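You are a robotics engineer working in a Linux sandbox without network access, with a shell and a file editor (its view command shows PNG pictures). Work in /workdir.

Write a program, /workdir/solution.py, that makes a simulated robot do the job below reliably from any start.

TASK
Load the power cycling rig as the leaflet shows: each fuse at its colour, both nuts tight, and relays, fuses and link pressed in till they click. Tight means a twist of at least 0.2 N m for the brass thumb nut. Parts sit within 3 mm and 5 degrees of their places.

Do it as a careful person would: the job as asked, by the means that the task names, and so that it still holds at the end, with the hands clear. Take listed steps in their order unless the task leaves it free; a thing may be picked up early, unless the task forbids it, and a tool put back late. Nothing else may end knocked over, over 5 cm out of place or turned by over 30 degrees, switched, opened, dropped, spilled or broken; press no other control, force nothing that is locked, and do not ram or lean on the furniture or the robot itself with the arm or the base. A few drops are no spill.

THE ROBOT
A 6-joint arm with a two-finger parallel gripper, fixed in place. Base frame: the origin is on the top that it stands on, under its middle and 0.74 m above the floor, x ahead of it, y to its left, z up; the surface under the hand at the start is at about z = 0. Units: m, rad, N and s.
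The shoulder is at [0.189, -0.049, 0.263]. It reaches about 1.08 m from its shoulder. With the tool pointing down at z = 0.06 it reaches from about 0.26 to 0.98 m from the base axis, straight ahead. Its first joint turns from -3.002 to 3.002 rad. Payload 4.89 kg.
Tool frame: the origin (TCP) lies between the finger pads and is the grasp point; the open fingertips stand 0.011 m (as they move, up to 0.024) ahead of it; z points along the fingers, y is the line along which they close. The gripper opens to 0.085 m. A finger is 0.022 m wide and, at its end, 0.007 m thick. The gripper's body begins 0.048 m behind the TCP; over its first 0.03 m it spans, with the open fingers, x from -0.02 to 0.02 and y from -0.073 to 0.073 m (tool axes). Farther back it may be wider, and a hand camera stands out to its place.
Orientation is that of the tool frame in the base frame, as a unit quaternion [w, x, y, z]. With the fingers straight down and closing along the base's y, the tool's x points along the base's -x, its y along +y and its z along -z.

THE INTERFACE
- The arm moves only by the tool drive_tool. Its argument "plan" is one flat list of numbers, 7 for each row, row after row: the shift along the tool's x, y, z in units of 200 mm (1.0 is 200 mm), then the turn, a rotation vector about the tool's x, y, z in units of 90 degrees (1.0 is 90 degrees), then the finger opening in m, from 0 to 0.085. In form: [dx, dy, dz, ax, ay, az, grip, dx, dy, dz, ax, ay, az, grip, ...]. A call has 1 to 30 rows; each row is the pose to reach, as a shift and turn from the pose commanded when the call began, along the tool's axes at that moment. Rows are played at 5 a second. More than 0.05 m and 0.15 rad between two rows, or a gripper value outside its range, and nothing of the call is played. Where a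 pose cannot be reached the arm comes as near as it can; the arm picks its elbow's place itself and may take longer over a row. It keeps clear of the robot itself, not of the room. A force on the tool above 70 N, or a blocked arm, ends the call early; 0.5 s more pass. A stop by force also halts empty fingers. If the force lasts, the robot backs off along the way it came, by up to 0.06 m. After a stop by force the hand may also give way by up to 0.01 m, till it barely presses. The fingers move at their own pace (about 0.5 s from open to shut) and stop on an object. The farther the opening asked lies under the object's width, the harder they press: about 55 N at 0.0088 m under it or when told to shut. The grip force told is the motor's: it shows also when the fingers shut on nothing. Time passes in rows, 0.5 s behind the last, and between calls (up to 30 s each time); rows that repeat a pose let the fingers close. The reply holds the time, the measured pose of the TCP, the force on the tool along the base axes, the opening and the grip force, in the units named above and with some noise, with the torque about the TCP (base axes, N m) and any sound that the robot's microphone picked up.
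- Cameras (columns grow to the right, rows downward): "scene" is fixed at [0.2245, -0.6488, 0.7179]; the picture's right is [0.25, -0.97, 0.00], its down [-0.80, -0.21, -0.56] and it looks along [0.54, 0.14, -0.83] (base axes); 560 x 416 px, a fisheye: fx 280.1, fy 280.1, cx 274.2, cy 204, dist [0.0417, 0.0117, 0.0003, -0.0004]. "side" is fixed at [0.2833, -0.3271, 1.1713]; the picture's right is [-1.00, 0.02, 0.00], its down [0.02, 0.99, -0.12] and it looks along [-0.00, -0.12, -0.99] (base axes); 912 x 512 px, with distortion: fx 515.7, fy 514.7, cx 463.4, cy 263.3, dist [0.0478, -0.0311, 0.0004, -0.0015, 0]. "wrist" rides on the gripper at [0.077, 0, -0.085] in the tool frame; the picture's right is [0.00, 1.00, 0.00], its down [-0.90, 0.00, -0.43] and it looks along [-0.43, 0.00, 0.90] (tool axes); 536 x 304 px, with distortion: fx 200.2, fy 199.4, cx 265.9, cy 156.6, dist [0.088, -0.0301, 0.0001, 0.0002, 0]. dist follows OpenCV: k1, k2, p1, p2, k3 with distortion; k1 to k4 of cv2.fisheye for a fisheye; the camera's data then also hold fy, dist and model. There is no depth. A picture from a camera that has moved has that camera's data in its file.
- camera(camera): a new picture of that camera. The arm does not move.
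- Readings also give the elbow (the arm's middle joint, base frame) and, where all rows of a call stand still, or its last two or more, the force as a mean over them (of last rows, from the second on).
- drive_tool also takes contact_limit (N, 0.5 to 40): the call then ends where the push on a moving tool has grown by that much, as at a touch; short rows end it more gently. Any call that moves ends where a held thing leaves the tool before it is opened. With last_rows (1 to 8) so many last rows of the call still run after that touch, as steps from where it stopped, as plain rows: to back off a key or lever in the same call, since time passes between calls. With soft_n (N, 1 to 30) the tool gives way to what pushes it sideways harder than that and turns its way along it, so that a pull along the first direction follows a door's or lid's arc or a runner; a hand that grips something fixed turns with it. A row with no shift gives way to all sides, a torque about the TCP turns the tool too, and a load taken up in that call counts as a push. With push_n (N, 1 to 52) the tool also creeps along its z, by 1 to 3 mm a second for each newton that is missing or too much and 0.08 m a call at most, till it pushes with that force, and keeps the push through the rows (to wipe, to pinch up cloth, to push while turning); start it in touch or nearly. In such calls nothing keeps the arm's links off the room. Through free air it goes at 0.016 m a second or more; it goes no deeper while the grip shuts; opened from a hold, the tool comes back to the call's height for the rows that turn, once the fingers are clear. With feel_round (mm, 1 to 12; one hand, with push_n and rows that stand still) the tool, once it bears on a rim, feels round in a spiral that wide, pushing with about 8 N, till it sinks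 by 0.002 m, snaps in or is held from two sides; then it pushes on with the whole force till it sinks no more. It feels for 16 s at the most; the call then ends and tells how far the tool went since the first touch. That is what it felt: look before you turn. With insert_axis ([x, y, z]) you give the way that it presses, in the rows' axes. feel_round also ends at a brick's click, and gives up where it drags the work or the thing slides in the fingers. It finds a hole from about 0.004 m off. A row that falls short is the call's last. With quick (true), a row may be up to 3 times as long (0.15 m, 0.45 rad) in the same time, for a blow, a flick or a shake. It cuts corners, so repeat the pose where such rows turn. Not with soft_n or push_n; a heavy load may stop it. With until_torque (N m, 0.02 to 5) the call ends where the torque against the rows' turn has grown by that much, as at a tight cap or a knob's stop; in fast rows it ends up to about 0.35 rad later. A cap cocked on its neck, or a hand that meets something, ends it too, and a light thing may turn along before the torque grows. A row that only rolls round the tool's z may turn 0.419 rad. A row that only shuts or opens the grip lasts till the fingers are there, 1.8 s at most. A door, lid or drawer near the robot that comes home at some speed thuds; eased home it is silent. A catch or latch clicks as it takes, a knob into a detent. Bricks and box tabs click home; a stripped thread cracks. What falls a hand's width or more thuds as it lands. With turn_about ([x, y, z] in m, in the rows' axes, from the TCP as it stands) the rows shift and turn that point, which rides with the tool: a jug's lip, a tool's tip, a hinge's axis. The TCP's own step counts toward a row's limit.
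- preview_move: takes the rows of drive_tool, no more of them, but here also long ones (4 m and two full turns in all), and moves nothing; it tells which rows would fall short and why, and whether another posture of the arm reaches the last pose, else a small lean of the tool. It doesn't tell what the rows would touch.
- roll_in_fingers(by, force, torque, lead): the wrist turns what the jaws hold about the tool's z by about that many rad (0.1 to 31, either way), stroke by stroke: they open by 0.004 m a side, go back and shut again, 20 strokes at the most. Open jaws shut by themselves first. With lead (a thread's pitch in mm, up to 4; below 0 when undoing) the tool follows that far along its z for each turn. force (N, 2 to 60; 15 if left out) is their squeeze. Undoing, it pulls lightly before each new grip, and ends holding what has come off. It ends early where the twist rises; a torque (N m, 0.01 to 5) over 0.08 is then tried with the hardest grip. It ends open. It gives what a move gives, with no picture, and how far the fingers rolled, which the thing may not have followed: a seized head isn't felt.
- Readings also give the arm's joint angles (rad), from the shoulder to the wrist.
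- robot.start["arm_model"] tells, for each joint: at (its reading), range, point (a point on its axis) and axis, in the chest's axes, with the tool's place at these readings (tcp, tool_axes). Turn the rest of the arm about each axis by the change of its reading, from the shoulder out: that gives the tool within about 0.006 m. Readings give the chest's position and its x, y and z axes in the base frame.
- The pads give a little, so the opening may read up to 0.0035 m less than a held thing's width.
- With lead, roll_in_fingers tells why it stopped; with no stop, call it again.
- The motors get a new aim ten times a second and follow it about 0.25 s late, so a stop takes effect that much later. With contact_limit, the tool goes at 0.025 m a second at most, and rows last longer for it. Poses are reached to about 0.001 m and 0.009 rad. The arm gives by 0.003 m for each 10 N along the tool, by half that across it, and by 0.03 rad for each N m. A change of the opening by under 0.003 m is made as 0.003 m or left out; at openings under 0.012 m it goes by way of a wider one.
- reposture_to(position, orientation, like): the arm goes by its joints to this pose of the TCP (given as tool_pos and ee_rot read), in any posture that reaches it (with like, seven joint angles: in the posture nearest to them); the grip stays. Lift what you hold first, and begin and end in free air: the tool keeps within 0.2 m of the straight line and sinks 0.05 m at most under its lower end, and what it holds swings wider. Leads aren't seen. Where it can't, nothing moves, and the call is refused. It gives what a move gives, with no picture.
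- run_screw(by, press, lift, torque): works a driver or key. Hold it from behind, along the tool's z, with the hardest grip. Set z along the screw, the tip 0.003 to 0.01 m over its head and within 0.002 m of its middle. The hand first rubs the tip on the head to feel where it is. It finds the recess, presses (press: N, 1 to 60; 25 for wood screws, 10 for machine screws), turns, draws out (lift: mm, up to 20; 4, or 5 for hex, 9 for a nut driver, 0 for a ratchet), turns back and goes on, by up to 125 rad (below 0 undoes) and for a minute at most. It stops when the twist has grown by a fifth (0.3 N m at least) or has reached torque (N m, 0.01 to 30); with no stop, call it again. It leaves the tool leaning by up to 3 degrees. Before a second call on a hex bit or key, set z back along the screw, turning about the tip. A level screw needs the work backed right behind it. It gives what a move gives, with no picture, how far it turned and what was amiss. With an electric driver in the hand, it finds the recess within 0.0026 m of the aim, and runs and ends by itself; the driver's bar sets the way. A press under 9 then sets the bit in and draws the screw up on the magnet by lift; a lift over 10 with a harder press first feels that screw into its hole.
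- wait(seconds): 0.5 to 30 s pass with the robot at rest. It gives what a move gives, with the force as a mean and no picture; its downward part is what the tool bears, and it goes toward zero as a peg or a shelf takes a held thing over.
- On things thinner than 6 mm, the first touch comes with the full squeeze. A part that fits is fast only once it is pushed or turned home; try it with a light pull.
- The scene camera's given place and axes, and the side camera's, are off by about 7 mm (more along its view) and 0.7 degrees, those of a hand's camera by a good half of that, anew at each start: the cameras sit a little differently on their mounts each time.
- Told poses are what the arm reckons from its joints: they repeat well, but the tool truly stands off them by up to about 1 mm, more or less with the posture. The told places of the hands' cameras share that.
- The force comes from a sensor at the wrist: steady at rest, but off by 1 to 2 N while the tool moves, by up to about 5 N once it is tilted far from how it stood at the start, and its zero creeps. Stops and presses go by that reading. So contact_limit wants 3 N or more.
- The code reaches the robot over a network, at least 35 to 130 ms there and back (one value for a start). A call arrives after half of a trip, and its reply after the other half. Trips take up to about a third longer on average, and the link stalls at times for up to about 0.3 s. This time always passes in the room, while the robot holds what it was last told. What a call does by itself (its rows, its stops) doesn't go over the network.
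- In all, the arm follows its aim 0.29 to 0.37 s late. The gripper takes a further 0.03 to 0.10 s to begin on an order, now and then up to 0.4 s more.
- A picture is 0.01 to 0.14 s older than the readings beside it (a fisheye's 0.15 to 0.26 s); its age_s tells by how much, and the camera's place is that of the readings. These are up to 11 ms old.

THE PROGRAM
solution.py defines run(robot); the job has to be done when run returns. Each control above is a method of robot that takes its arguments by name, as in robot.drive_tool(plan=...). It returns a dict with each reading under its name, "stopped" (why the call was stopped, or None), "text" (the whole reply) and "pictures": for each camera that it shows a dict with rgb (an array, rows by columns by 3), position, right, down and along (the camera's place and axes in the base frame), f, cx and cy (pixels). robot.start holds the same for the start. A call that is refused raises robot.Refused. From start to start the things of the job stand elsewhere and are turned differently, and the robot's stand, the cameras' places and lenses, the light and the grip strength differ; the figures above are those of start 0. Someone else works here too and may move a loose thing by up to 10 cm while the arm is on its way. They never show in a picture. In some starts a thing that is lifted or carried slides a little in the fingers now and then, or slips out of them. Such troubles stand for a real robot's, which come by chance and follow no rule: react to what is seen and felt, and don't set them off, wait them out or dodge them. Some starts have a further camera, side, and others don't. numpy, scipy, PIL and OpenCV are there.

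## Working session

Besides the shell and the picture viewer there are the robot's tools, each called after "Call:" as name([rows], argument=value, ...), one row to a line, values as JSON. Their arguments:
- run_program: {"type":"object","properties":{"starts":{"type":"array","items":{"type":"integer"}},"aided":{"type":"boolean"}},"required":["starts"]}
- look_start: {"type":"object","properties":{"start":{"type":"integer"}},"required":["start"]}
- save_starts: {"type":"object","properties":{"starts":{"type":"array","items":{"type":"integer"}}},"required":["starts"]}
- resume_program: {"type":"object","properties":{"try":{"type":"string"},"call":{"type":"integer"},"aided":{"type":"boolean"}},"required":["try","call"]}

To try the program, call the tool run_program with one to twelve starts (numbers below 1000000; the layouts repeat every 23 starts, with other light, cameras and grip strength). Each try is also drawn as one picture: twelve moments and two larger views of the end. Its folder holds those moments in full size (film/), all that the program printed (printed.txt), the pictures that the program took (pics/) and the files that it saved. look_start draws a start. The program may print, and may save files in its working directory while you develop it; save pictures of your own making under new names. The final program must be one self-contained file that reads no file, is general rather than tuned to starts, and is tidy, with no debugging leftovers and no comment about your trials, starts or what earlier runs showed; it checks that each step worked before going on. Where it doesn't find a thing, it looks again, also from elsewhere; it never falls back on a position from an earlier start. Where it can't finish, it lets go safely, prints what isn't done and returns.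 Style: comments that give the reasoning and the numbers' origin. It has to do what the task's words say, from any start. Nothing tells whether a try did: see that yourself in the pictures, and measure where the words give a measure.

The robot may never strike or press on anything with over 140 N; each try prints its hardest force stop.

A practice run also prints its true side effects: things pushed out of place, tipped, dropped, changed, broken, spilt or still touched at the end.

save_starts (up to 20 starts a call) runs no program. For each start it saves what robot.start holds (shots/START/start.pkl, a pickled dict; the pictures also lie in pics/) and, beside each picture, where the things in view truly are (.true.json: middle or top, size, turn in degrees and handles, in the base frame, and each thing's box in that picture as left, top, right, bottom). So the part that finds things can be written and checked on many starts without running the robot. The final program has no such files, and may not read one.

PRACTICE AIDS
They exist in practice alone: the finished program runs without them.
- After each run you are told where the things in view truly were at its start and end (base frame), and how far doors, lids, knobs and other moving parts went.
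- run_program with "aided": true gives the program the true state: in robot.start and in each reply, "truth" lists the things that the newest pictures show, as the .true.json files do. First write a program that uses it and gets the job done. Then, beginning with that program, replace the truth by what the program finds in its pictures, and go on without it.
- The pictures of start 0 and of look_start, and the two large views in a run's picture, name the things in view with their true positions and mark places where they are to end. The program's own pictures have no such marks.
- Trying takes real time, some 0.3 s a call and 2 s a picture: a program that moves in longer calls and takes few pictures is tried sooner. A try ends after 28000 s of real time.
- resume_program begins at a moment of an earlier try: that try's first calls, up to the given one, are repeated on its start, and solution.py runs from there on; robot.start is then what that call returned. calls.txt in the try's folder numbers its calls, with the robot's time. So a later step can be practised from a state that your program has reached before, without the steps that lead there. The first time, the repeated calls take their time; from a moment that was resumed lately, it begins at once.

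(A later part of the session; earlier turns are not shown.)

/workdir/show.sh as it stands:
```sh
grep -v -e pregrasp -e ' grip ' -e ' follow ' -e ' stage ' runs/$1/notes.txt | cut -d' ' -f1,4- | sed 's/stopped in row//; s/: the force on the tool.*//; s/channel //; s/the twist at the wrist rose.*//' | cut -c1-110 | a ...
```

Call:
run_program(starts=[49,50,51,52,53,54,55,56,57,58])

```text
start 49: the program ran to its end; ended at 1329 s after 861 calls; force stops 0; side effects: none; picture: runs/022_start49/film.png
truly, at the start (base frame, m): test module middle [0.503, -0.778, 0.012], turned -165.0 degrees; heat sink middle [0.284, -0.797, 0.019], turned -72.0 degrees; test module middle [0.314, -0.7, 0.015], turned -74.0 degrees; heat sink middle [0.4, -0.838, 0.019], turned -105.0 degrees; test module middle [0.332, -0.806, 0.015], turned -88.0 degrees; heat sink middle [0.313, -0.869, 0.019], turned 51.0 degrees; test module middle [0.474, -0.545, 0.015], turned 33.0 degrees; heat sink middle [0.437, -0.774, 0.019], turned 70.0 degrees; clamp bar middle [0.414, -0.49, 0.021], turned 90.0 degrees; plug-in relay middle [0.351, -0.302, 0.016], turned 37.0 degrees; orange fuse middle [0.475, -0.223, 0.013], turned 113.0 degrees; plug-in relay middle [0.411, -0.278, 0.016], turned 114.0 degrees; yellow fuse middle [0.452, -0.312, 0.026], turned 90.0 degrees; plug-in relay middle [0.363, -0.228, 0.016], turned -35.0 degrees; red fuse middle [0.484, -0.176, 0.013], turned -35.0 degrees; plug-in relay middle [0.422, -0.139, 0.016], turned 32.0 degrees
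truly, at the end (base frame, m): test module middle [0.249, -0.406, 0.043], turned -90.0 degrees; heat sink middle [0.249, -0.462, 0.061], turned -90.0 degrees; test module middle [0.249, -0.518, 0.043], turned -90.0 degrees; heat sink middle [0.249, -0.405, 0.06], turned 90.0 degrees; test module middle [0.249, -0.461, 0.043], turned -90.0 degrees; heat sink middle [0.249, -0.573, 0.061], turned -90.0 degrees; test module middle [0.249, -0.574, 0.043], turned -90.0 degrees; heat sink middle [0.249, -0.517, 0.061], turned 90.0 degrees; clamp bar middle [0.249, -0.489, 0.076], turned 90.0 degrees; plug-in relay middle [0.301, -0.518, 0.05], turned -90.0 degrees; orange fuse middle [0.345, -0.574, 0.05], turned -90.0 degrees; plug-in relay middle [0.301, -0.461, 0.05], turned -90.0 degrees; yellow fuse middle [0.345, -0.518, 0.05], turned 89.0 degrees; plug-in relay middle [0.301, -0.573, 0.05], turned -91.0 degrees; red fuse middle [0.345, -0.462, 0.05], turned -90.0 degrees; plug-in relay middle [0.301, -0.405, 0.05], turned -90.0 degrees
The rig is loaded.

start 50: the program ran to its end; ended at 1608 s after 994 calls; force stops 0; side effects: none; picture: runs/022_start50/film.png
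truly, at the start (base frame, m): test module middle [0.333, -0.672, 0.015], turned 171.0 degrees; heat sink middle [0.468, -0.541, 0.019], turned 147.0 degrees; test module middle [0.429, -0.698, 0.015], turned -4.0 degrees; heat sink middle [0.476, -0.434, 0.019], turned 19.0 degrees; test module middle [0.296, -0.75, 0.015], turned 148.0 degrees; heat sink middle [0.324, -0.602, 0.019], turned 172.0 degrees; test module middle [0.487, -0.727, 0.015], turned 103.0 degrees; heat sink middle [0.411, -0.566, 0.019], turned 96.0 degrees; clamp bar middle [0.414, -0.39, 0.021], turned 90.0 degrees; plug-in relay middle [0.327, -0.196, 0.016], turned -107.0 degrees; orange fuse middle [0.501, -0.072, 0.009], turned 28.0 degrees; plug-in relay middle [0.362, -0.15, 0.016], turned -79.0 degrees; yellow fuse middle [0.418, -0.192, 0.013], turned 27.0 degrees; plug-in relay middle [0.365, -0.084, 0.016], turned 110.0 degrees; red fuse middle [0.452, -0.041, 0.026], turned 90.0 degrees; plug-in relay middle [0.311, -0.018, 0.016], turned 95.0 degrees
truly, at the end (base frame, m): test module middle [0.25, -0.417, 0.043], turned -90.0 degrees; heat sink middle [0.249, -0.361, 0.061], turned 90.0 degrees; test module middle [0.249, -0.473, 0.043], turned -90.0 degrees; heat sink middle [0.25, -0.306, 0.06], turned -90.0 degrees; test module middle [0.25, -0.362, 0.043], turned 90.0 degrees; heat sink middle [0.249, -0.417, 0.061], turned -90.0 degrees; test module middle [0.25, -0.305, 0.043], turned 89.0 degrees; heat sink middle [0.249, -0.473, 0.061], turned 90.0 degrees; clamp bar middle [0.249, -0.389, 0.077], turned -90.0 degrees; plug-in relay middle [0.302, -0.305, 0.05], turned -91.0 degrees; orange fuse middle [0.345, -0.474, 0.05], turned -90.0 degrees; plug-in relay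 middle [0.302, -0.362, 0.05], turned -90.0 degrees; yellow fuse middle [0.345, -0.418, 0.05], turned -91.0 degrees; plug-in relay middle [0.301, -0.417, 0.05], turned -90.0 degrees; red fuse middle [0.346, -0.361, 0.05], turned -90.0 degrees; plug-in relay middle [0.301, -0.473, 0.05], turned -90.0 degrees
Setback: the relay isn't where it was.
Setback: the relay isn't where it was.
The rig is loaded.

start 51: the simulator could not run this start; take another

start 52: the program ran to its end; ended at 1832 s after 1283 calls; force stops 0; side effects: none; picture: runs/022_start52/film.png
truly, at the start (base frame, m): test module middle [0.476, -0.751, 0.015], turned -103.0 degrees; heat sink middle [0.385, -0.768, 0.019], turned 81.0 degrees; test module middle [0.312, -0.793, 0.015], turned -101.0 degrees; heat sink middle [0.32, -0.737, 0.019], turned 35.0 degrees; test module middle [0.38, -0.889, 0.015], turned 62.0 degrees; heat sink middle [0.323, -0.896, 0.019], turned 93.0 degrees; test module middle [0.464, -0.924, 0.014], turned 33.0 degrees; heat sink middle [0.484, -0.671, 0.019], turned 4.0 degrees; clamp bar middle [0.414, -0.54, 0.021], turned 90.0 degrees; plug-in relay middle [0.333, -0.337, 0.016], turned 39.0 degrees; orange fuse middle [0.452, -0.248, 0.026], turned 90.0 degrees; plug-in relay middle [0.381, -0.274, 0.016], turned -104.0 degrees; yellow fuse middle [0.422, -0.365, 0.013], turned -8.0 degrees; plug-in relay middle [0.342, -0.251, 0.016], turned -135.0 degrees; red fuse middle [0.434, -0.148, 0.008], turned -155.0 degrees; plug-in relay middle [0.371, -0.195, 0.016], turned 172.0 degrees
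truly, at the end (base frame, m): test module middle [0.249, -0.568, 0.043], turned 90.0 degrees; heat sink middle [0.249, -0.624, 0.061], turned 90.0 degrees; test module middle [0.249, -0.623, 0.043], turned -90.0 degrees; heat sink middle [0.249, -0.568, 0.061], turned -90.0 degrees; test module middle [0.249, -0.512, 0.043], turned -90.0 degrees; heat sink middle [0.248, -0.456, 0.061], turned 90.0 degrees; test module middle [0.249, -0.456, 0.043], turned -90.0 degrees; heat sink middle [0.248, -0.512, 0.061], turned 90.0 degrees; clamp bar middle [0.248, -0.539, 0.076], turned 90.0 degrees; plug-in relay middle [0.301, -0.623, 0.05], turned -90.0 degrees; orange fuse middle [0.345, -0.623, 0.05], turned -90.0 degrees; plug-in relay middle [0.301, -0.567, 0.05], turned -90.0 degrees; yellow fuse middle [0.345, -0.567, 0.05], turned -90.0 degrees; plug-in relay middle [0.301, -0.511, 0.05], turned -91.0 degrees; red fuse middle [0.345, -0.511, 0.05], turned -89.0 degrees; plug-in relay middle [0.301, -0.455, 0.05], turned -90.0 degrees
Setback: there is no part in the fingers.
Setback: there is no part in the fingers.
Setback: a pose was out of reach.
Setback: a pose was out of reach.
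Setback: there is no part in the fingers.
The rig is loaded.

start 53: the program ran to its end; ended at 1320 s after 817 calls; force stops 0; side effects: none; picture: runs/022_start53/film.png
truly, at the start (base frame, m): test module middle [0.238, -0.731, 0.015], turned -143.0 degrees; heat sink middle [0.403, -0.732, 0.019], turned 53.0 degrees; test module middle [0.241, -0.632, 0.015], turned -15.0 degrees; heat sink middle [0.414, -0.539, 0.019], turned 36.0 degrees; test module middle [0.278, -0.562, 0.015], turned -8.0 degrees; heat sink middle [0.307, -0.659, 0.019], turned 91.0 degrees; test module middle [0.334, -0.784, 0.011], turned -6.0 degrees; heat sink middle [0.373, -0.603, 0.019], turned -165.0 degrees; clamp bar middle [0.364, -0.39, 0.021], turned 90.0 degrees; plug-in relay middle [0.282, -0.193, 0.016], turned 159.0 degrees; orange fuse middle [0.452, -0.078, 0.009], turned 32.0 degrees; plug-in relay middle [0.345, -0.155, 0.026], turned 90.0 degrees; yellow fuse middle [0.423, -0.201, 0.013], turned -176.0 degrees; plug-in relay middle [0.373, -0.109, 0.016], turned -80.0 degrees; red fuse middle [0.402, -0.041, 0.026], turned 90.0 degrees; plug-in relay middle [0.267, -0.019, 0.016], turned -4.0 degrees
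truly, at the end (base frame, m): test module middle [0.2, -0.361, 0.043], turned 90.0 degrees; heat sink middle [0.199, -0.305, 0.061], turned -90.0 degrees; test module middle [0.199, -0.473, 0.043], turned 90.0 degrees; heat sink middle [0.199, -0.417, 0.061], turned -90.0 degrees; test module middle [0.199, -0.417, 0.043], turned -90.0 degrees; heat sink middle [0.2, -0.362, 0.061], turned 90.0 degrees; test module middle [0.2, -0.306, 0.043], turned 90.0 degrees; heat sink middle [0.199, -0.474, 0.061], turned -90.0 degrees; clamp bar middle [0.199, -0.389, 0.077], turned 90.0 degrees; plug-in relay middle [0.252, -0.305, 0.05], turned -90.0 degrees; orange fuse middle [0.455, -0.078, 0.008], turned 31.0 degrees; plug-in relay middle [0.251, -0.473, 0.05], turned -90.0 degrees; yellow fuse middle [0.423, -0.201, 0.013], turned -176.0 degrees; plug-in relay middle [0.252, -0.361, 0.05], turned -90.0 degrees; red fuse middle [0.402, -0.041, 0.026], turned 90.0 degrees; plug-in relay middle [0.251, -0.417, 0.05], turned -89.0 degrees
Setback: the clamp bar doesn't go in.
Setback: the rig isn't where it was.
Setback: the green fuse can't be put down.
Setback: the green fuse can't be put down.
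Setback: the green fuse can't be put down.
Setback: the green fuse can't be put down.
Setback: the green fuse can't be put down.
Setback: the green fuse can't be put down.
Setback: the green fuse can't be put down.
Setback: the green fuse can't be put down.
Setback: the green fuse can't be put down.
Setback: the green fuse can't be put down.
Setback: the green fuse can't be put down.
Setback: the green fuse can't be put down.
Setback: the green fuse can't be put down.
Not done: channel 1's orange fuse, channel 2's yellow fuse, channel 3's red fuse, channel 4's green fuse, the link.

start 54: the program ran to its end; ended at 1239 s after 854 calls; force stops 0; side effects: none; picture: runs/022_start54/film.png
truly, at the start (base frame, m): test module middle [0.453, -0.576, 0.012], turned 6.0 degrees; heat sink middle [0.329, -0.729, 0.019], turned 84.0 degrees; test module middle [0.256, -0.691, 0.015], turned -144.0 degrees; heat sink middle [0.396, -0.654, 0.019], turned 143.0 degrees; test module middle [0.418, -0.753, 0.015], turned -37.0 degrees; heat sink middle [0.237, -0.624, 0.019], turned 156.0 degrees; test module middle [0.429, -0.819, 0.015], turned -15.0 degrees; heat sink middle [0.318, -0.816, 0.019], turned 138.0 degrees; clamp bar middle [0.364, -0.44, 0.021], turned 90.0 degrees; plug-in relay middle [0.345, -0.262, 0.026], turned 90.0 degrees; orange fuse middle [0.402, -0.148, 0.026], turned 90.0 degrees; plug-in relay middle [0.299, -0.236, 0.016], turned 150.0 degrees; yellow fuse middle [0.432, -0.263, 0.013], turned -160.0 degrees; plug-in relay middle [0.287, -0.118, 0.016], turned -32.0 degrees; red fuse middle [0.435, -0.036, 0.005], turned -3.0 degrees; plug-in relay middle [0.318, -0.088, 0.016], turned -55.0 degrees
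truly, at the end (base frame, m): test module middle [0.234, -0.448, 0.043], turned 68.0 degrees; heat sink middle [0.329, -0.729, 0.019], turned 84.0 degrees; test module middle [0.198, -0.524, 0.043], turned -90.0 degrees; heat sink middle [0.396, -0.654, 0.019], turned 143.0 degrees; test module middle [0.199, -0.412, 0.043], turned 90.0 degrees; heat sink middle [0.237, -0.624, 0.019], turned 156.0 degrees; test module middle [0.199, -0.468, 0.043], turned 90.0 degrees; heat sink middle [0.318, -0.816, 0.019], turned 138.0 degrees; clamp bar middle [0.364, -0.44, 0.021], turned 90.0 degrees; plug-in relay middle [0.345, -0.262, 0.026], turned 90.0 degrees; orange fuse middle [0.402, -0.148, 0.026], turned 90.0 degrees; plug-in relay middle [0.299, -0.236, 0.016], turned 150.0 degrees; yellow fuse middle [0.432, -0.263, 0.013], turned -160.0 degrees; plug-in relay middle [0.287, -0.118, 0.016], turned -32.0 degrees; red fuse middle [0.435, -0.036, 0.005], turned -3.0 degrees; plug-in relay middle [0.318, -0.088, 0.016], turned -55.0 degrees
Setback: there is no part in the fingers.
Setback: the fingers didn't close on the module.
Setback: there is no part in the fingers.
Setback: the module isn't where it was.
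Setback: no part was found for channel 4's module.
Setback: a pose was out of reach.
Setback: no part was found for channel 4's module.
Setback: the module isn't where it was.
Setback: the module isn't where it was.
Setback: the hand can't get a close view.
Setback: no part was found for channel 4's module.
Setback: the module isn't where it was.
Setback: no part was found for channel 4's module.
Not done: channel 4's module, channel 1's heat sink, channel 2's heat sink, channel 3's heat sink, channel 4's heat sink, the clamp bar, nut 1, nut 2, channel 1's relay, channel 2's relay, channel 3's relay, channel 4's relay, channel 1's orange fuse, channel 2's yellow fuse, channel 3's red fuse, channel 4's green fuse, the link, tightening the nuts.

start 55: the program ran to its end; ended at 1493 s after 1079 calls; force stops 0; side effects: none; picture: runs/022_start55/film.png
truly, at the start (base frame, m): test module middle [0.317, -0.669, 0.015], turned -163.0 degrees; heat sink middle [0.361, -0.761, 0.019], turned 67.0 degrees; test module middle [0.384, -0.66, 0.015], turned -137.0 degrees; heat sink middle [0.385, -0.828, 0.017], turned 138.0 degrees; test module middle [0.42, -0.731, 0.015], turned -114.0 degrees; heat sink middle [0.453, -0.625, 0.019], turned -122.0 degrees; test module middle [0.475, -0.7, 0.015], turned 59.0 degrees; heat sink middle [0.285, -0.747, 0.019], turned 52.0 degrees; clamp bar middle [0.414, -0.44, 0.021], turned 90.0 degrees; plug-in relay middle [0.329, -0.244, 0.016], turned 166.0 degrees; orange fuse middle [0.452, -0.148, 0.026], turned 90.0 degrees; plug-in relay middle [0.372, -0.199, 0.016], turned -7.0 degrees; yellow fuse middle [0.461, -0.34, 0.013], turned 123.0 degrees; plug-in relay middle [0.344, -0.158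, 0.016], turned 33.0 degrees; red fuse middle [0.452, -0.091, 0.026], turned 90.0 degrees; plug-in relay middle [0.337, -0.081, 0.016], turned -24.0 degrees
truly, at the end (base frame, m): test module middle [0.249, -0.412, 0.043], turned -90.0 degrees; heat sink middle [0.249, -0.524, 0.061], turned -90.0 degrees; test module middle [0.249, -0.524, 0.043], turned -90.0 degrees; heat sink middle [0.249, -0.356, 0.061], turned -90.0 degrees; test module middle [0.249, -0.356, 0.043], turned 90.0 degrees; heat sink middle [0.249, -0.412, 0.061], turned -90.0 degrees; test module middle [0.249, -0.469, 0.043], turned -90.0 degrees; heat sink middle [0.249, -0.468, 0.061], turned 90.0 degrees; clamp bar middle [0.276, -0.44, 0.037], turned 90.0 degrees; plug-in relay middle [0.329, -0.244, 0.016], turned 166.0 degrees; orange fuse middle [0.452, -0.148, 0.026], turned 90.0 degrees; plug-in relay middle [0.372, -0.199, 0.016], turned -7.0 degrees; yellow fuse middle [0.461, -0.34, 0.013], turned 123.0 degrees; plug-in relay middle [0.344, -0.158, 0.016], turned 33.0 degrees; red fuse middle [0.452, -0.091, 0.026], turned 90.0 degrees; plug-in relay middle [0.337, -0.081, 0.016], turned -24.0 degrees
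Setback: there is no part in the fingers.
Setback: channel 1's heat sink isn't in its place.
Setback: no part was found for channel 1's heat sink.
Setback: no part was found for channel 1's heat sink.
Setback: no part was found for channel 1's heat sink.
Setback: no part was found for channel 1's heat sink.
Setback: channel 4's heat sink isn't in its place.
Setback: no part was found for channel 1's heat sink.
Setback: no part was found for channel 1's heat sink.
Setback: no part was found for channel 1's heat sink.
Setback: channel 2's heat sink isn't in its place.
Setback: no part was found for channel 1's heat sink.
Setback: no part was found for channel 1's heat sink.
Not done: channel 1's heat sink, channel 2's heat sink, channel 3's heat sink, channel 4's heat sink, the clamp bar, nut 1, nut 2, channel 1's relay, channel 2's relay, channel 3's relay, channel 4's relay, channel 1's orange fuse, channel 2's yellow fuse, channel 3's red fuse, channel 4's green fuse, the link, tightening the nuts.

start 56: the program ran to its end; ended at 2434 s after 1715 calls; force stops 0; side effects: none; picture: runs/022_start56/film.png
truly, at the start (base frame, m): test module middle [0.186, -0.901, 0.015], turned 126.0 degrees; heat sink middle [0.326, -0.714, 0.019], turned 66.0 degrees; test module middle [0.397, -0.748, 0.013], turned -147.0 degrees; heat sink middle [0.271, -0.732, 0.019], turned 14.0 degrees; test module middle [0.183, -0.754, 0.015], turned -180.0 degrees; heat sink middle [0.273, -0.8, 0.019], turned -45.0 degrees; test module middle [0.398, -0.933, 0.011], turned -174.0 degrees; heat sink middle [0.388, -0.848, 0.019], turned -55.0 degrees; clamp bar middle [0.314, -0.54, 0.021], turned 90.0 degrees; plug-in relay middle [0.295, -0.362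, 0.026], turned 90.0 degrees; orange fuse middle [0.332, -0.217, 0.013], turned 112.0 degrees; plug-in relay middle [0.254, -0.341, 0.016], turned 165.0 degrees; yellow fuse middle [0.381, -0.396, 0.013], turned 154.0 degrees; plug-in relay middle [0.218, -0.275, 0.016], turned -86.0 degrees; red fuse middle [0.313, -0.156, 0.011], turned -132.0 degrees; plug-in relay middle [0.23, -0.182, 0.016], turned -156.0 degrees
truly, at the end (base frame, m): test module middle [0.148, -0.45, 0.043], turned 90.0 degrees; heat sink middle [0.149, -0.618, 0.061], turned 90.0 degrees; test module middle [0.149, -0.562, 0.043], turned 90.0 degrees; heat sink middle [0.15, -0.562, 0.061], turned -90.0 degrees; test module middle [0.149, -0.618, 0.043], turned 90.0 degrees; heat sink middle [0.149, -0.507, 0.061], turned 90.0 degrees; test module middle [0.149, -0.506, 0.043], turned 90.0 degrees; heat sink middle [0.149, -0.45, 0.061], turned 90.0 degrees; clamp bar middle [0.148, -0.534, 0.077], turned 90.0 degrees; plug-in relay middle [0.202, -0.617, 0.05], turned 91.0 degrees; orange fuse middle [0.246, -0.618, 0.05], turned -90.0 degrees; plug-in relay middle [0.201, -0.561, 0.05], turned -90.0 degrees; yellow fuse middle [0.245, -0.561, 0.05], turned -89.0 degrees; plug-in relay middle [0.201, -0.45, 0.05], turned 89.0 degrees; red fuse middle [0.245, -0.505, 0.05], turned -90.0 degrees; plug-in relay middle [0.201, -0.506, 0.05], turned 90.0 degrees
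Setback: there is no part in the fingers.
Setback: there is no part in the fingers.
Setback: there is no part in the fingers.
Setback: there is no part in the fingers.
Setback: channel 3's relay isn't in its place.
Setback: there is no part in the fingers.
Setback: there is no part in the fingers.
The rig is loaded.

start 57: the program ran to its end; ended at 1593 s after 1167 calls; force stops 0; side effects: none; picture: runs/022_start57/film.png
truly, at the start (base frame, m): test module middle [0.429, -0.731, 0.015], turned 127.0 degrees; heat sink middle [0.256, -0.693, 0.019], turned 4.0 degrees; test module middle [0.377, -0.716, 0.015], turned 100.0 degrees; heat sink middle [0.264, -0.763, 0.019], turned 55.0 degrees; test module middle [0.402, -0.782, 0.015], turned 180.0 degrees; heat sink middle [0.332, -0.782, 0.019], turned 180.0 degrees; test module middle [0.237, -0.858, 0.015], turned 119.0 degrees; heat sink middle [0.297, -0.829, 0.019], turned 85.0 degrees; clamp bar middle [0.364, -0.49, 0.021], turned 90.0 degrees; plug-in relay middle [0.308, -0.309, 0.016], turned 25.0 degrees; orange fuse middle [0.447, -0.203, 0.008], turned 90.0 degrees; plug-in relay middle [0.375, -0.253, 0.016], turned 1.0 degrees; yellow fuse middle [0.409, -0.352, 0.013], turned 106.0 degrees; plug-in relay middle [0.29, -0.207, 0.016], turned -8.0 degrees; red fuse middle [0.404, -0.099, 0.009], turned 55.0 degrees; plug-in relay middle [0.348, -0.11, 0.016], turned 93.0 degrees
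truly, at the end (base frame, m): test module middle [0.199, -0.575, 0.043], turned 90.0 degrees; heat sink middle [0.21, -0.454, 0.083], turned 76.0 degrees; test module middle [0.199, -0.462, 0.043], turned 90.0 degrees; heat sink middle [0.199, -0.462, 0.061], turned -90.0 degrees; test module middle [0.199, -0.518, 0.043], turned 90.0 degrees; heat sink middle [0.199, -0.575, 0.061], turned -90.0 degrees; test module middle [0.199, -0.406, 0.043], turned -90.0 degrees; heat sink middle [0.199, -0.518, 0.061], turned 90.0 degrees; clamp bar middle [0.364, -0.49, 0.021], turned 90.0 degrees; plug-in relay middle [0.308, -0.309, 0.016], turned 25.0 degrees; orange fuse middle [0.447, -0.203, 0.008], turned 90.0 degrees; plug-in relay middle [0.375, -0.253, 0.016], turned 1.0 degrees; yellow fuse middle [0.409, -0.352, 0.013], turned 106.0 degrees; plug-in relay middle [0.29, -0.207, 0.016], turned -8.0 degrees; red fuse middle [0.404, -0.099, 0.009], turned 56.0 degrees; plug-in relay middle [0.348, -0.11, 0.016], turned 93.0 degrees
Setback: there is no part in the fingers.
Setback: there is no part in the fingers.
Setback: channel 1's heat sink isn't in its place.
Setback: no part was found for channel 1's heat sink.
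Setback: no part was found for channel 1's heat sink.
Setback: no part was found for channel 1's heat sink.
Setback: channel 2's heat sink isn't in its place.
Setback: the fingers met something beside the heat sink.
Setback: no part was found for channel 1's heat sink.
Setback: no part was found for channel 2's heat sink.
Setback: channel 1's heat sink isn't in its place.
Setback: the heat sink isn't where it was.
Setback: no part was found for channel 2's heat sink.
Not done: channel 2's heat sink, channel 4's heat sink, the clamp bar, nut 1, nut 2, channel 1's relay, channel 2's relay, channel 3's relay, channel 4's relay, channel 1's orange fuse, channel 2's yellow fuse, channel 3's red fuse, channel 4's green fuse, the link, tightening the nuts.

start 58: the program ran to its end; ended at 2338 s after 1761 calls; force stops 0; side effects: none; picture: runs/022_start58/film.png
truly, at the start (base frame, m): test module middle [0.453, -0.668, 0.012], turned -33.0 degrees; heat sink middle [0.315, -0.668, 0.019], turned 69.0 degrees; test module middle [0.425, -0.751, 0.015], turned -8.0 degrees; heat sink middle [0.255, -0.759, 0.019], turned -180.0 degrees; test module middle [0.363, -0.777, 0.015], turned -14.0 degrees; heat sink middle [0.266, -0.711, 0.019], turned 82.0 degrees; test module middle [0.264, -0.878, 0.013], turned -109.0 degrees; heat sink middle [0.448, -0.834, 0.017], turned 132.0 degrees; clamp bar middle [0.364, -0.49, 0.021], turned 90.0 degrees; plug-in relay middle [0.262, -0.311, 0.016], turned 15.0 degrees; orange fuse middle [0.402, -0.198, 0.026], turned 90.0 degrees; plug-in relay middle [0.345, -0.255, 0.026], turned 90.0 degrees; yellow fuse middle [0.406, -0.368, 0.013], turned -135.0 degrees; plug-in relay middle [0.314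, -0.196, 0.016], turned 90.0 degrees; red fuse middle [0.428, -0.118, 0.013], turned -120.0 degrees; plug-in relay middle [0.266, -0.155, 0.016], turned 109.0 degrees
truly, at the end (base frame, m): test module middle [0.199, -0.517, 0.043], turned 90.0 degrees; heat sink middle [0.198, -0.572, 0.061], turned 90.0 degrees; test module middle [0.199, -0.461, 0.043], turned 90.0 degrees; heat sink middle [0.345, -0.685, 0.019], turned 180.0 degrees; test module middle [0.198, -0.572, 0.043], turned 89.0 degrees; heat sink middle [0.27, -0.685, 0.019], turned 180.0 degrees; test module middle [0.199, -0.405, 0.043], turned 90.0 degrees; heat sink middle [0.18, -0.685, 0.019], turned 30.0 degrees; clamp bar middle [0.364, -0.489, 0.021], turned 90.0 degrees; plug-in relay middle [0.262, -0.31, 0.016], turned 15.0 degrees; orange fuse middle [0.402, -0.197, 0.026], turned 90.0 degrees; plug-in relay middle [0.345, -0.254, 0.026], turned 90.0 degrees; yellow fuse middle [0.406, -0.367, 0.013], turned -135.0 degrees; plug-in relay middle [0.314, -0.195, 0.016], turned 90.0 degrees; red fuse middle [0.428, -0.117, 0.013], turned -120.0 degrees; plug-in relay middle [0.266, -0.154, 0.016], turned 109.0 degrees
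Setback: there is no part in the fingers.
Setback: there is no part in the fingers.
Setback: channel 1's heat sink doesn't go in.
Setback: channel 1's heat sink doesn't go in.
Setback: channel 1's heat sink doesn't go in.
Setback: channel 1's heat sink doesn't go in.
Setback: channel 1's heat sink doesn't go in.
Setback: channel 1's heat sink doesn't go in.
Setback: channel 1's heat sink doesn't go in.
Setback: there is no part in the fingers.
TIME LIMIT
Not done: channel 1's heat sink, channel 2's heat sink, channel 3's heat sink, channel 4's heat sink, the clamp bar, nut 1, nut 2, channel 1's relay, channel 2's relay, channel 3's relay, channel 4's relay, channel 1's orange fuse, channel 2's yellow fuse, channel 3's red fuse, channel 4's green fuse, the link, tightening the nuts.
```

```bash
cd /workdir
sort -k2 -n mon.txt | tail -1 | cut -c1-60; for s in 49 50 52 53 56; do tail -1 runs/022_start$s/notes.txt | cut -d' ' -f1-3; done; bash show.sh 022_start53 440 | grep -v "inspect" | uniq -f1 | cut -c1-330
```

```text
14:41:56 2266 3.72 16 15 4 3 316 15 4 3 295 15 4 3 232 15 4 
860 t1327 r3808
993 t1606 r4305
1283 t1832 r4940
814 t1310 r3819
1715 t2434 r6266

451 close clamp bar 0.907 [38.7 -196.0 12.6] 0.258 | 459 move the clamp bar 15.2 15 15 | 462 hover 0.636 [-1.4 0.1 -1.6] [0.0 1.4 -0.0] | 477 pressed 1.37 
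498 close nut 0.984 [166.6 120.0 15.0] 1.2 | 506 move nut 1 18.3 1.2 0 | 509 hover 0.556 [-0.2 0.2 -0.2] [-0.0 0.4 0.0] | 516 pressed 0.159 
528 close nut 0.842 [155.8 -54.7 14.9] 2.53 | 536 move nut 2 16.2 2.53 0 | 539 hover 0.448 [0.1 0.0 0.1] [0.0 -0.2 0.0] | 545 pressed -0.663 
620 close relay 0.814 [97.9 234.3 26.0] 0.656 | 629 move 1's relay 24.8 5.12 5 | 633 hover 0.654 [-0.0 0.0 -0.0] [0.0 1.3 -0.0] | 641 pressed -0.304 snap
654 close relay 0.758 [19.3 370.0 16.4] 89 | 662 move 2's relay 15.5 44 45 | 665 hover 0.585 [-0.3 -0.0 -0.2] [-0.0 -1.0 -0.0] | 673 pressed 0.67 snap
684 close relay 0.866 [126.4 280.4 16.0] 88.4 | 692 move None 19.6 11.6 10
706 close relay 0.918 [158.7 120.2 16.1] 89.4 | 714 move 3's relay 18.8 24.4 65 | 717 hover 0.56 [0.7 0.0 0.5] [0.0 -0.9 -0.0] | 726 pressed -0.271 snap
738 close relay 0.849 [35.3 196.9 16.0] 89.9 | 746 move None 19.2 5.12 5
760 close relay 0.882 [158.9 120.4 15.6] 89.5 | 768 move 4's relay 18.7 29.5 60 | 771 hover 0.514 [-0.8 -0.0 -0.5] [-0.0 0.2 0.0] | 780 pressed -0.33 snap
800 close green fuse 1.08 [154.5 234.5 25.7] 0.154 | 808 move 4's green fuse 24.7 5.1 5
814 TROUBLE the rig isn't where it was 
814 TROUBLE the green fuse can't be put down 
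```

```bash
cd /workdir && grep -h -e TROUBLE -e DROP -e survey runs/022_start52/notes.txt | cut -d' ' -f1,4- | cut -c1-70 | tr '\n' '|'; echo; grep -h -e TROUBLE -e DROP -e survey runs/022_start50/notes.txt | cut -d' ' -f1,4- | cut -c1-70 | tr '\n' '|'; echo;  bash show.sh 022_start55 130 | cut -c1-150 | grep -v "close heat" | head -40
```

```text
50 survey 20 0|566 TROUBLE there is no part in the fingers stopped in row 4: the held|623 survey 7 13|651 TROUBLE there is no part in the fingers stopped in row 8: the held|699 survey 7 13|1079 TROUBLE a pose was out of reach stopped in row 2: the force on th|1142 survey 1 19|1166 TROUBLE a pose was out of reach |1170 TROUBLE there is no part in the fingers stopped in row 5: the hel|1219 survey 1 19|
50 survey 20 0|502 TROUBLE the relay isn't where it was |558 survey 8 12|659 TROUBLE the relay isn't where it was |707 survey 6 14|
 | 134 pressed 0.584 
146 close module 1.16 [124.8 -290.9 14.8] 0.615 | 154 move 4's module 21.7 5.01 5 | 157 hover 0.718 [-0.2 0.2 -0.1] [-0.1 1.3 0.1] | 163 pressed -0.43
175 inspect 1's module 1.06 [-0.0 0.1 -0.2] 1.65
175 inspect 2's module 1.06 [-0.2 -0.7 0.0] 2.77
175 inspect 3's module 0.851 [-0.4 -0.1 -0.0] 2.66
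175 inspect 4's module 0.88 [-0.3 0.4 -0.0] 0.925
299 inspect 1's heat sink 1.16 [-0.1 -0.5 0.0] 0.957
299 inspect 2's heat sink 1.19 [-0.4 -0.1 -0.0] 0.227
299 inspect 3's heat sink 1.18 [0.2 0.2 0.0] 0.258
299 inspect 4's heat sink 1.16 [0.2 -0.1 -0.1] 0.176
308 close clamp bar 0.935 [118.5 -0.2 21.7] 1.04 | 316 move the clamp bar 16.7 10 10 | 317 DROP 3 6 [249.4 -403.3 146.0]
318 TROUBLE there is no part in the fingers 
374 survey 12 8
384 inspect 1's heat sink 0.659 [-0.7 -0.1 -0.7] 12.4
384 inspect 2's heat sink 0.675 [-0.7 2.8 -0.5] 0.17
384 inspect 3's heat sink 0.642 [-0.4 2.8 1.5] 1.11
384 inspect 4's heat sink 0.63 [-0.7 0.5 0.0] 4.31
393 inspect 1's heat sink 0.639 [-0.6 0.1 -0.9] 10.8
393 inspect 2's heat sink 0.687 [0.1 0.1 -0.8] 0.305
393 inspect 3's heat sink 0.628 [-0.5 -0.2 2.3] 6.09
393 TROUBLE 1's heat sink isn't in its place 
439 survey 11 6
448 inspect 2's heat sink 0.673 [-0.5 0.4 0.9] 0.197
448 inspect 4's heat sink 0.659 [0.1 0.4 -0.5] 0.792
448 TROUBLE no part was found for 1's heat sink 
504 survey 12 6
514 inspect 2's heat sink 0.665 [0.2 0.1 -0.3] 0.537
514 inspect 4's heat sink 0.651 [0.1 -0.1 -0.3] 0.351
514 TROUBLE no part was found for 1's heat sink 
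560 survey 11 6
571 inspect 2's heat sink 0.668 [-0.4 0.0 0.3] 11.3
571 inspect 4's heat sink 0.623 [-0.4 0.1 0.1] 4.06
580 inspect 2's heat sink 0.686 [0.2 -0.2 0.1] 0.401
580 TROUBLE no part was found for 1's heat sink 
635 survey 12 6
644 inspect 2's heat sink 0.664 [-1.3 0.3 2.1] 15.7
644 inspect 4's heat sink 0.618 [0.0 0.3 -0.4] 5.65
653 inspect 2's heat sink 0.657 [-0.5 0.1 0.4] 2.89
653 TROUBLE no part was found for 1's heat sink 
700 survey 12 6
```

```bash
cd /workdir; wc -l src/*.py; cat only.json; ls runs | tail -20
```

```text
   71 src/00_head.py
  123 src/05_solid.py
   58 src/10_model.py
  135 src/15_parts.py
   61 src/20_kin.py
   73 src/30_view.py
  141 src/40_rig.py
   65 src/45_paint.py
  183 src/50_fit.py
  182 src/60_arm.py
  148 src/65_grasp.py
  217 src/70_bench.py
  349 src/80_job.py
 1806 total
{"drops":{"54":0.2,"55":0.2,"56":0.2,"57":0.2,"58":0.2},"setbacks":12,"limit":7000}
017_start41
017_start42
017_start43
018_start40
019_start39
020_start39
021_start44
021_start45
021_start46
021_start47
021_start48
022_start49
022_start50
022_start52
022_start53
022_start54
022_start55
022_start56
022_start57
022_start58
```

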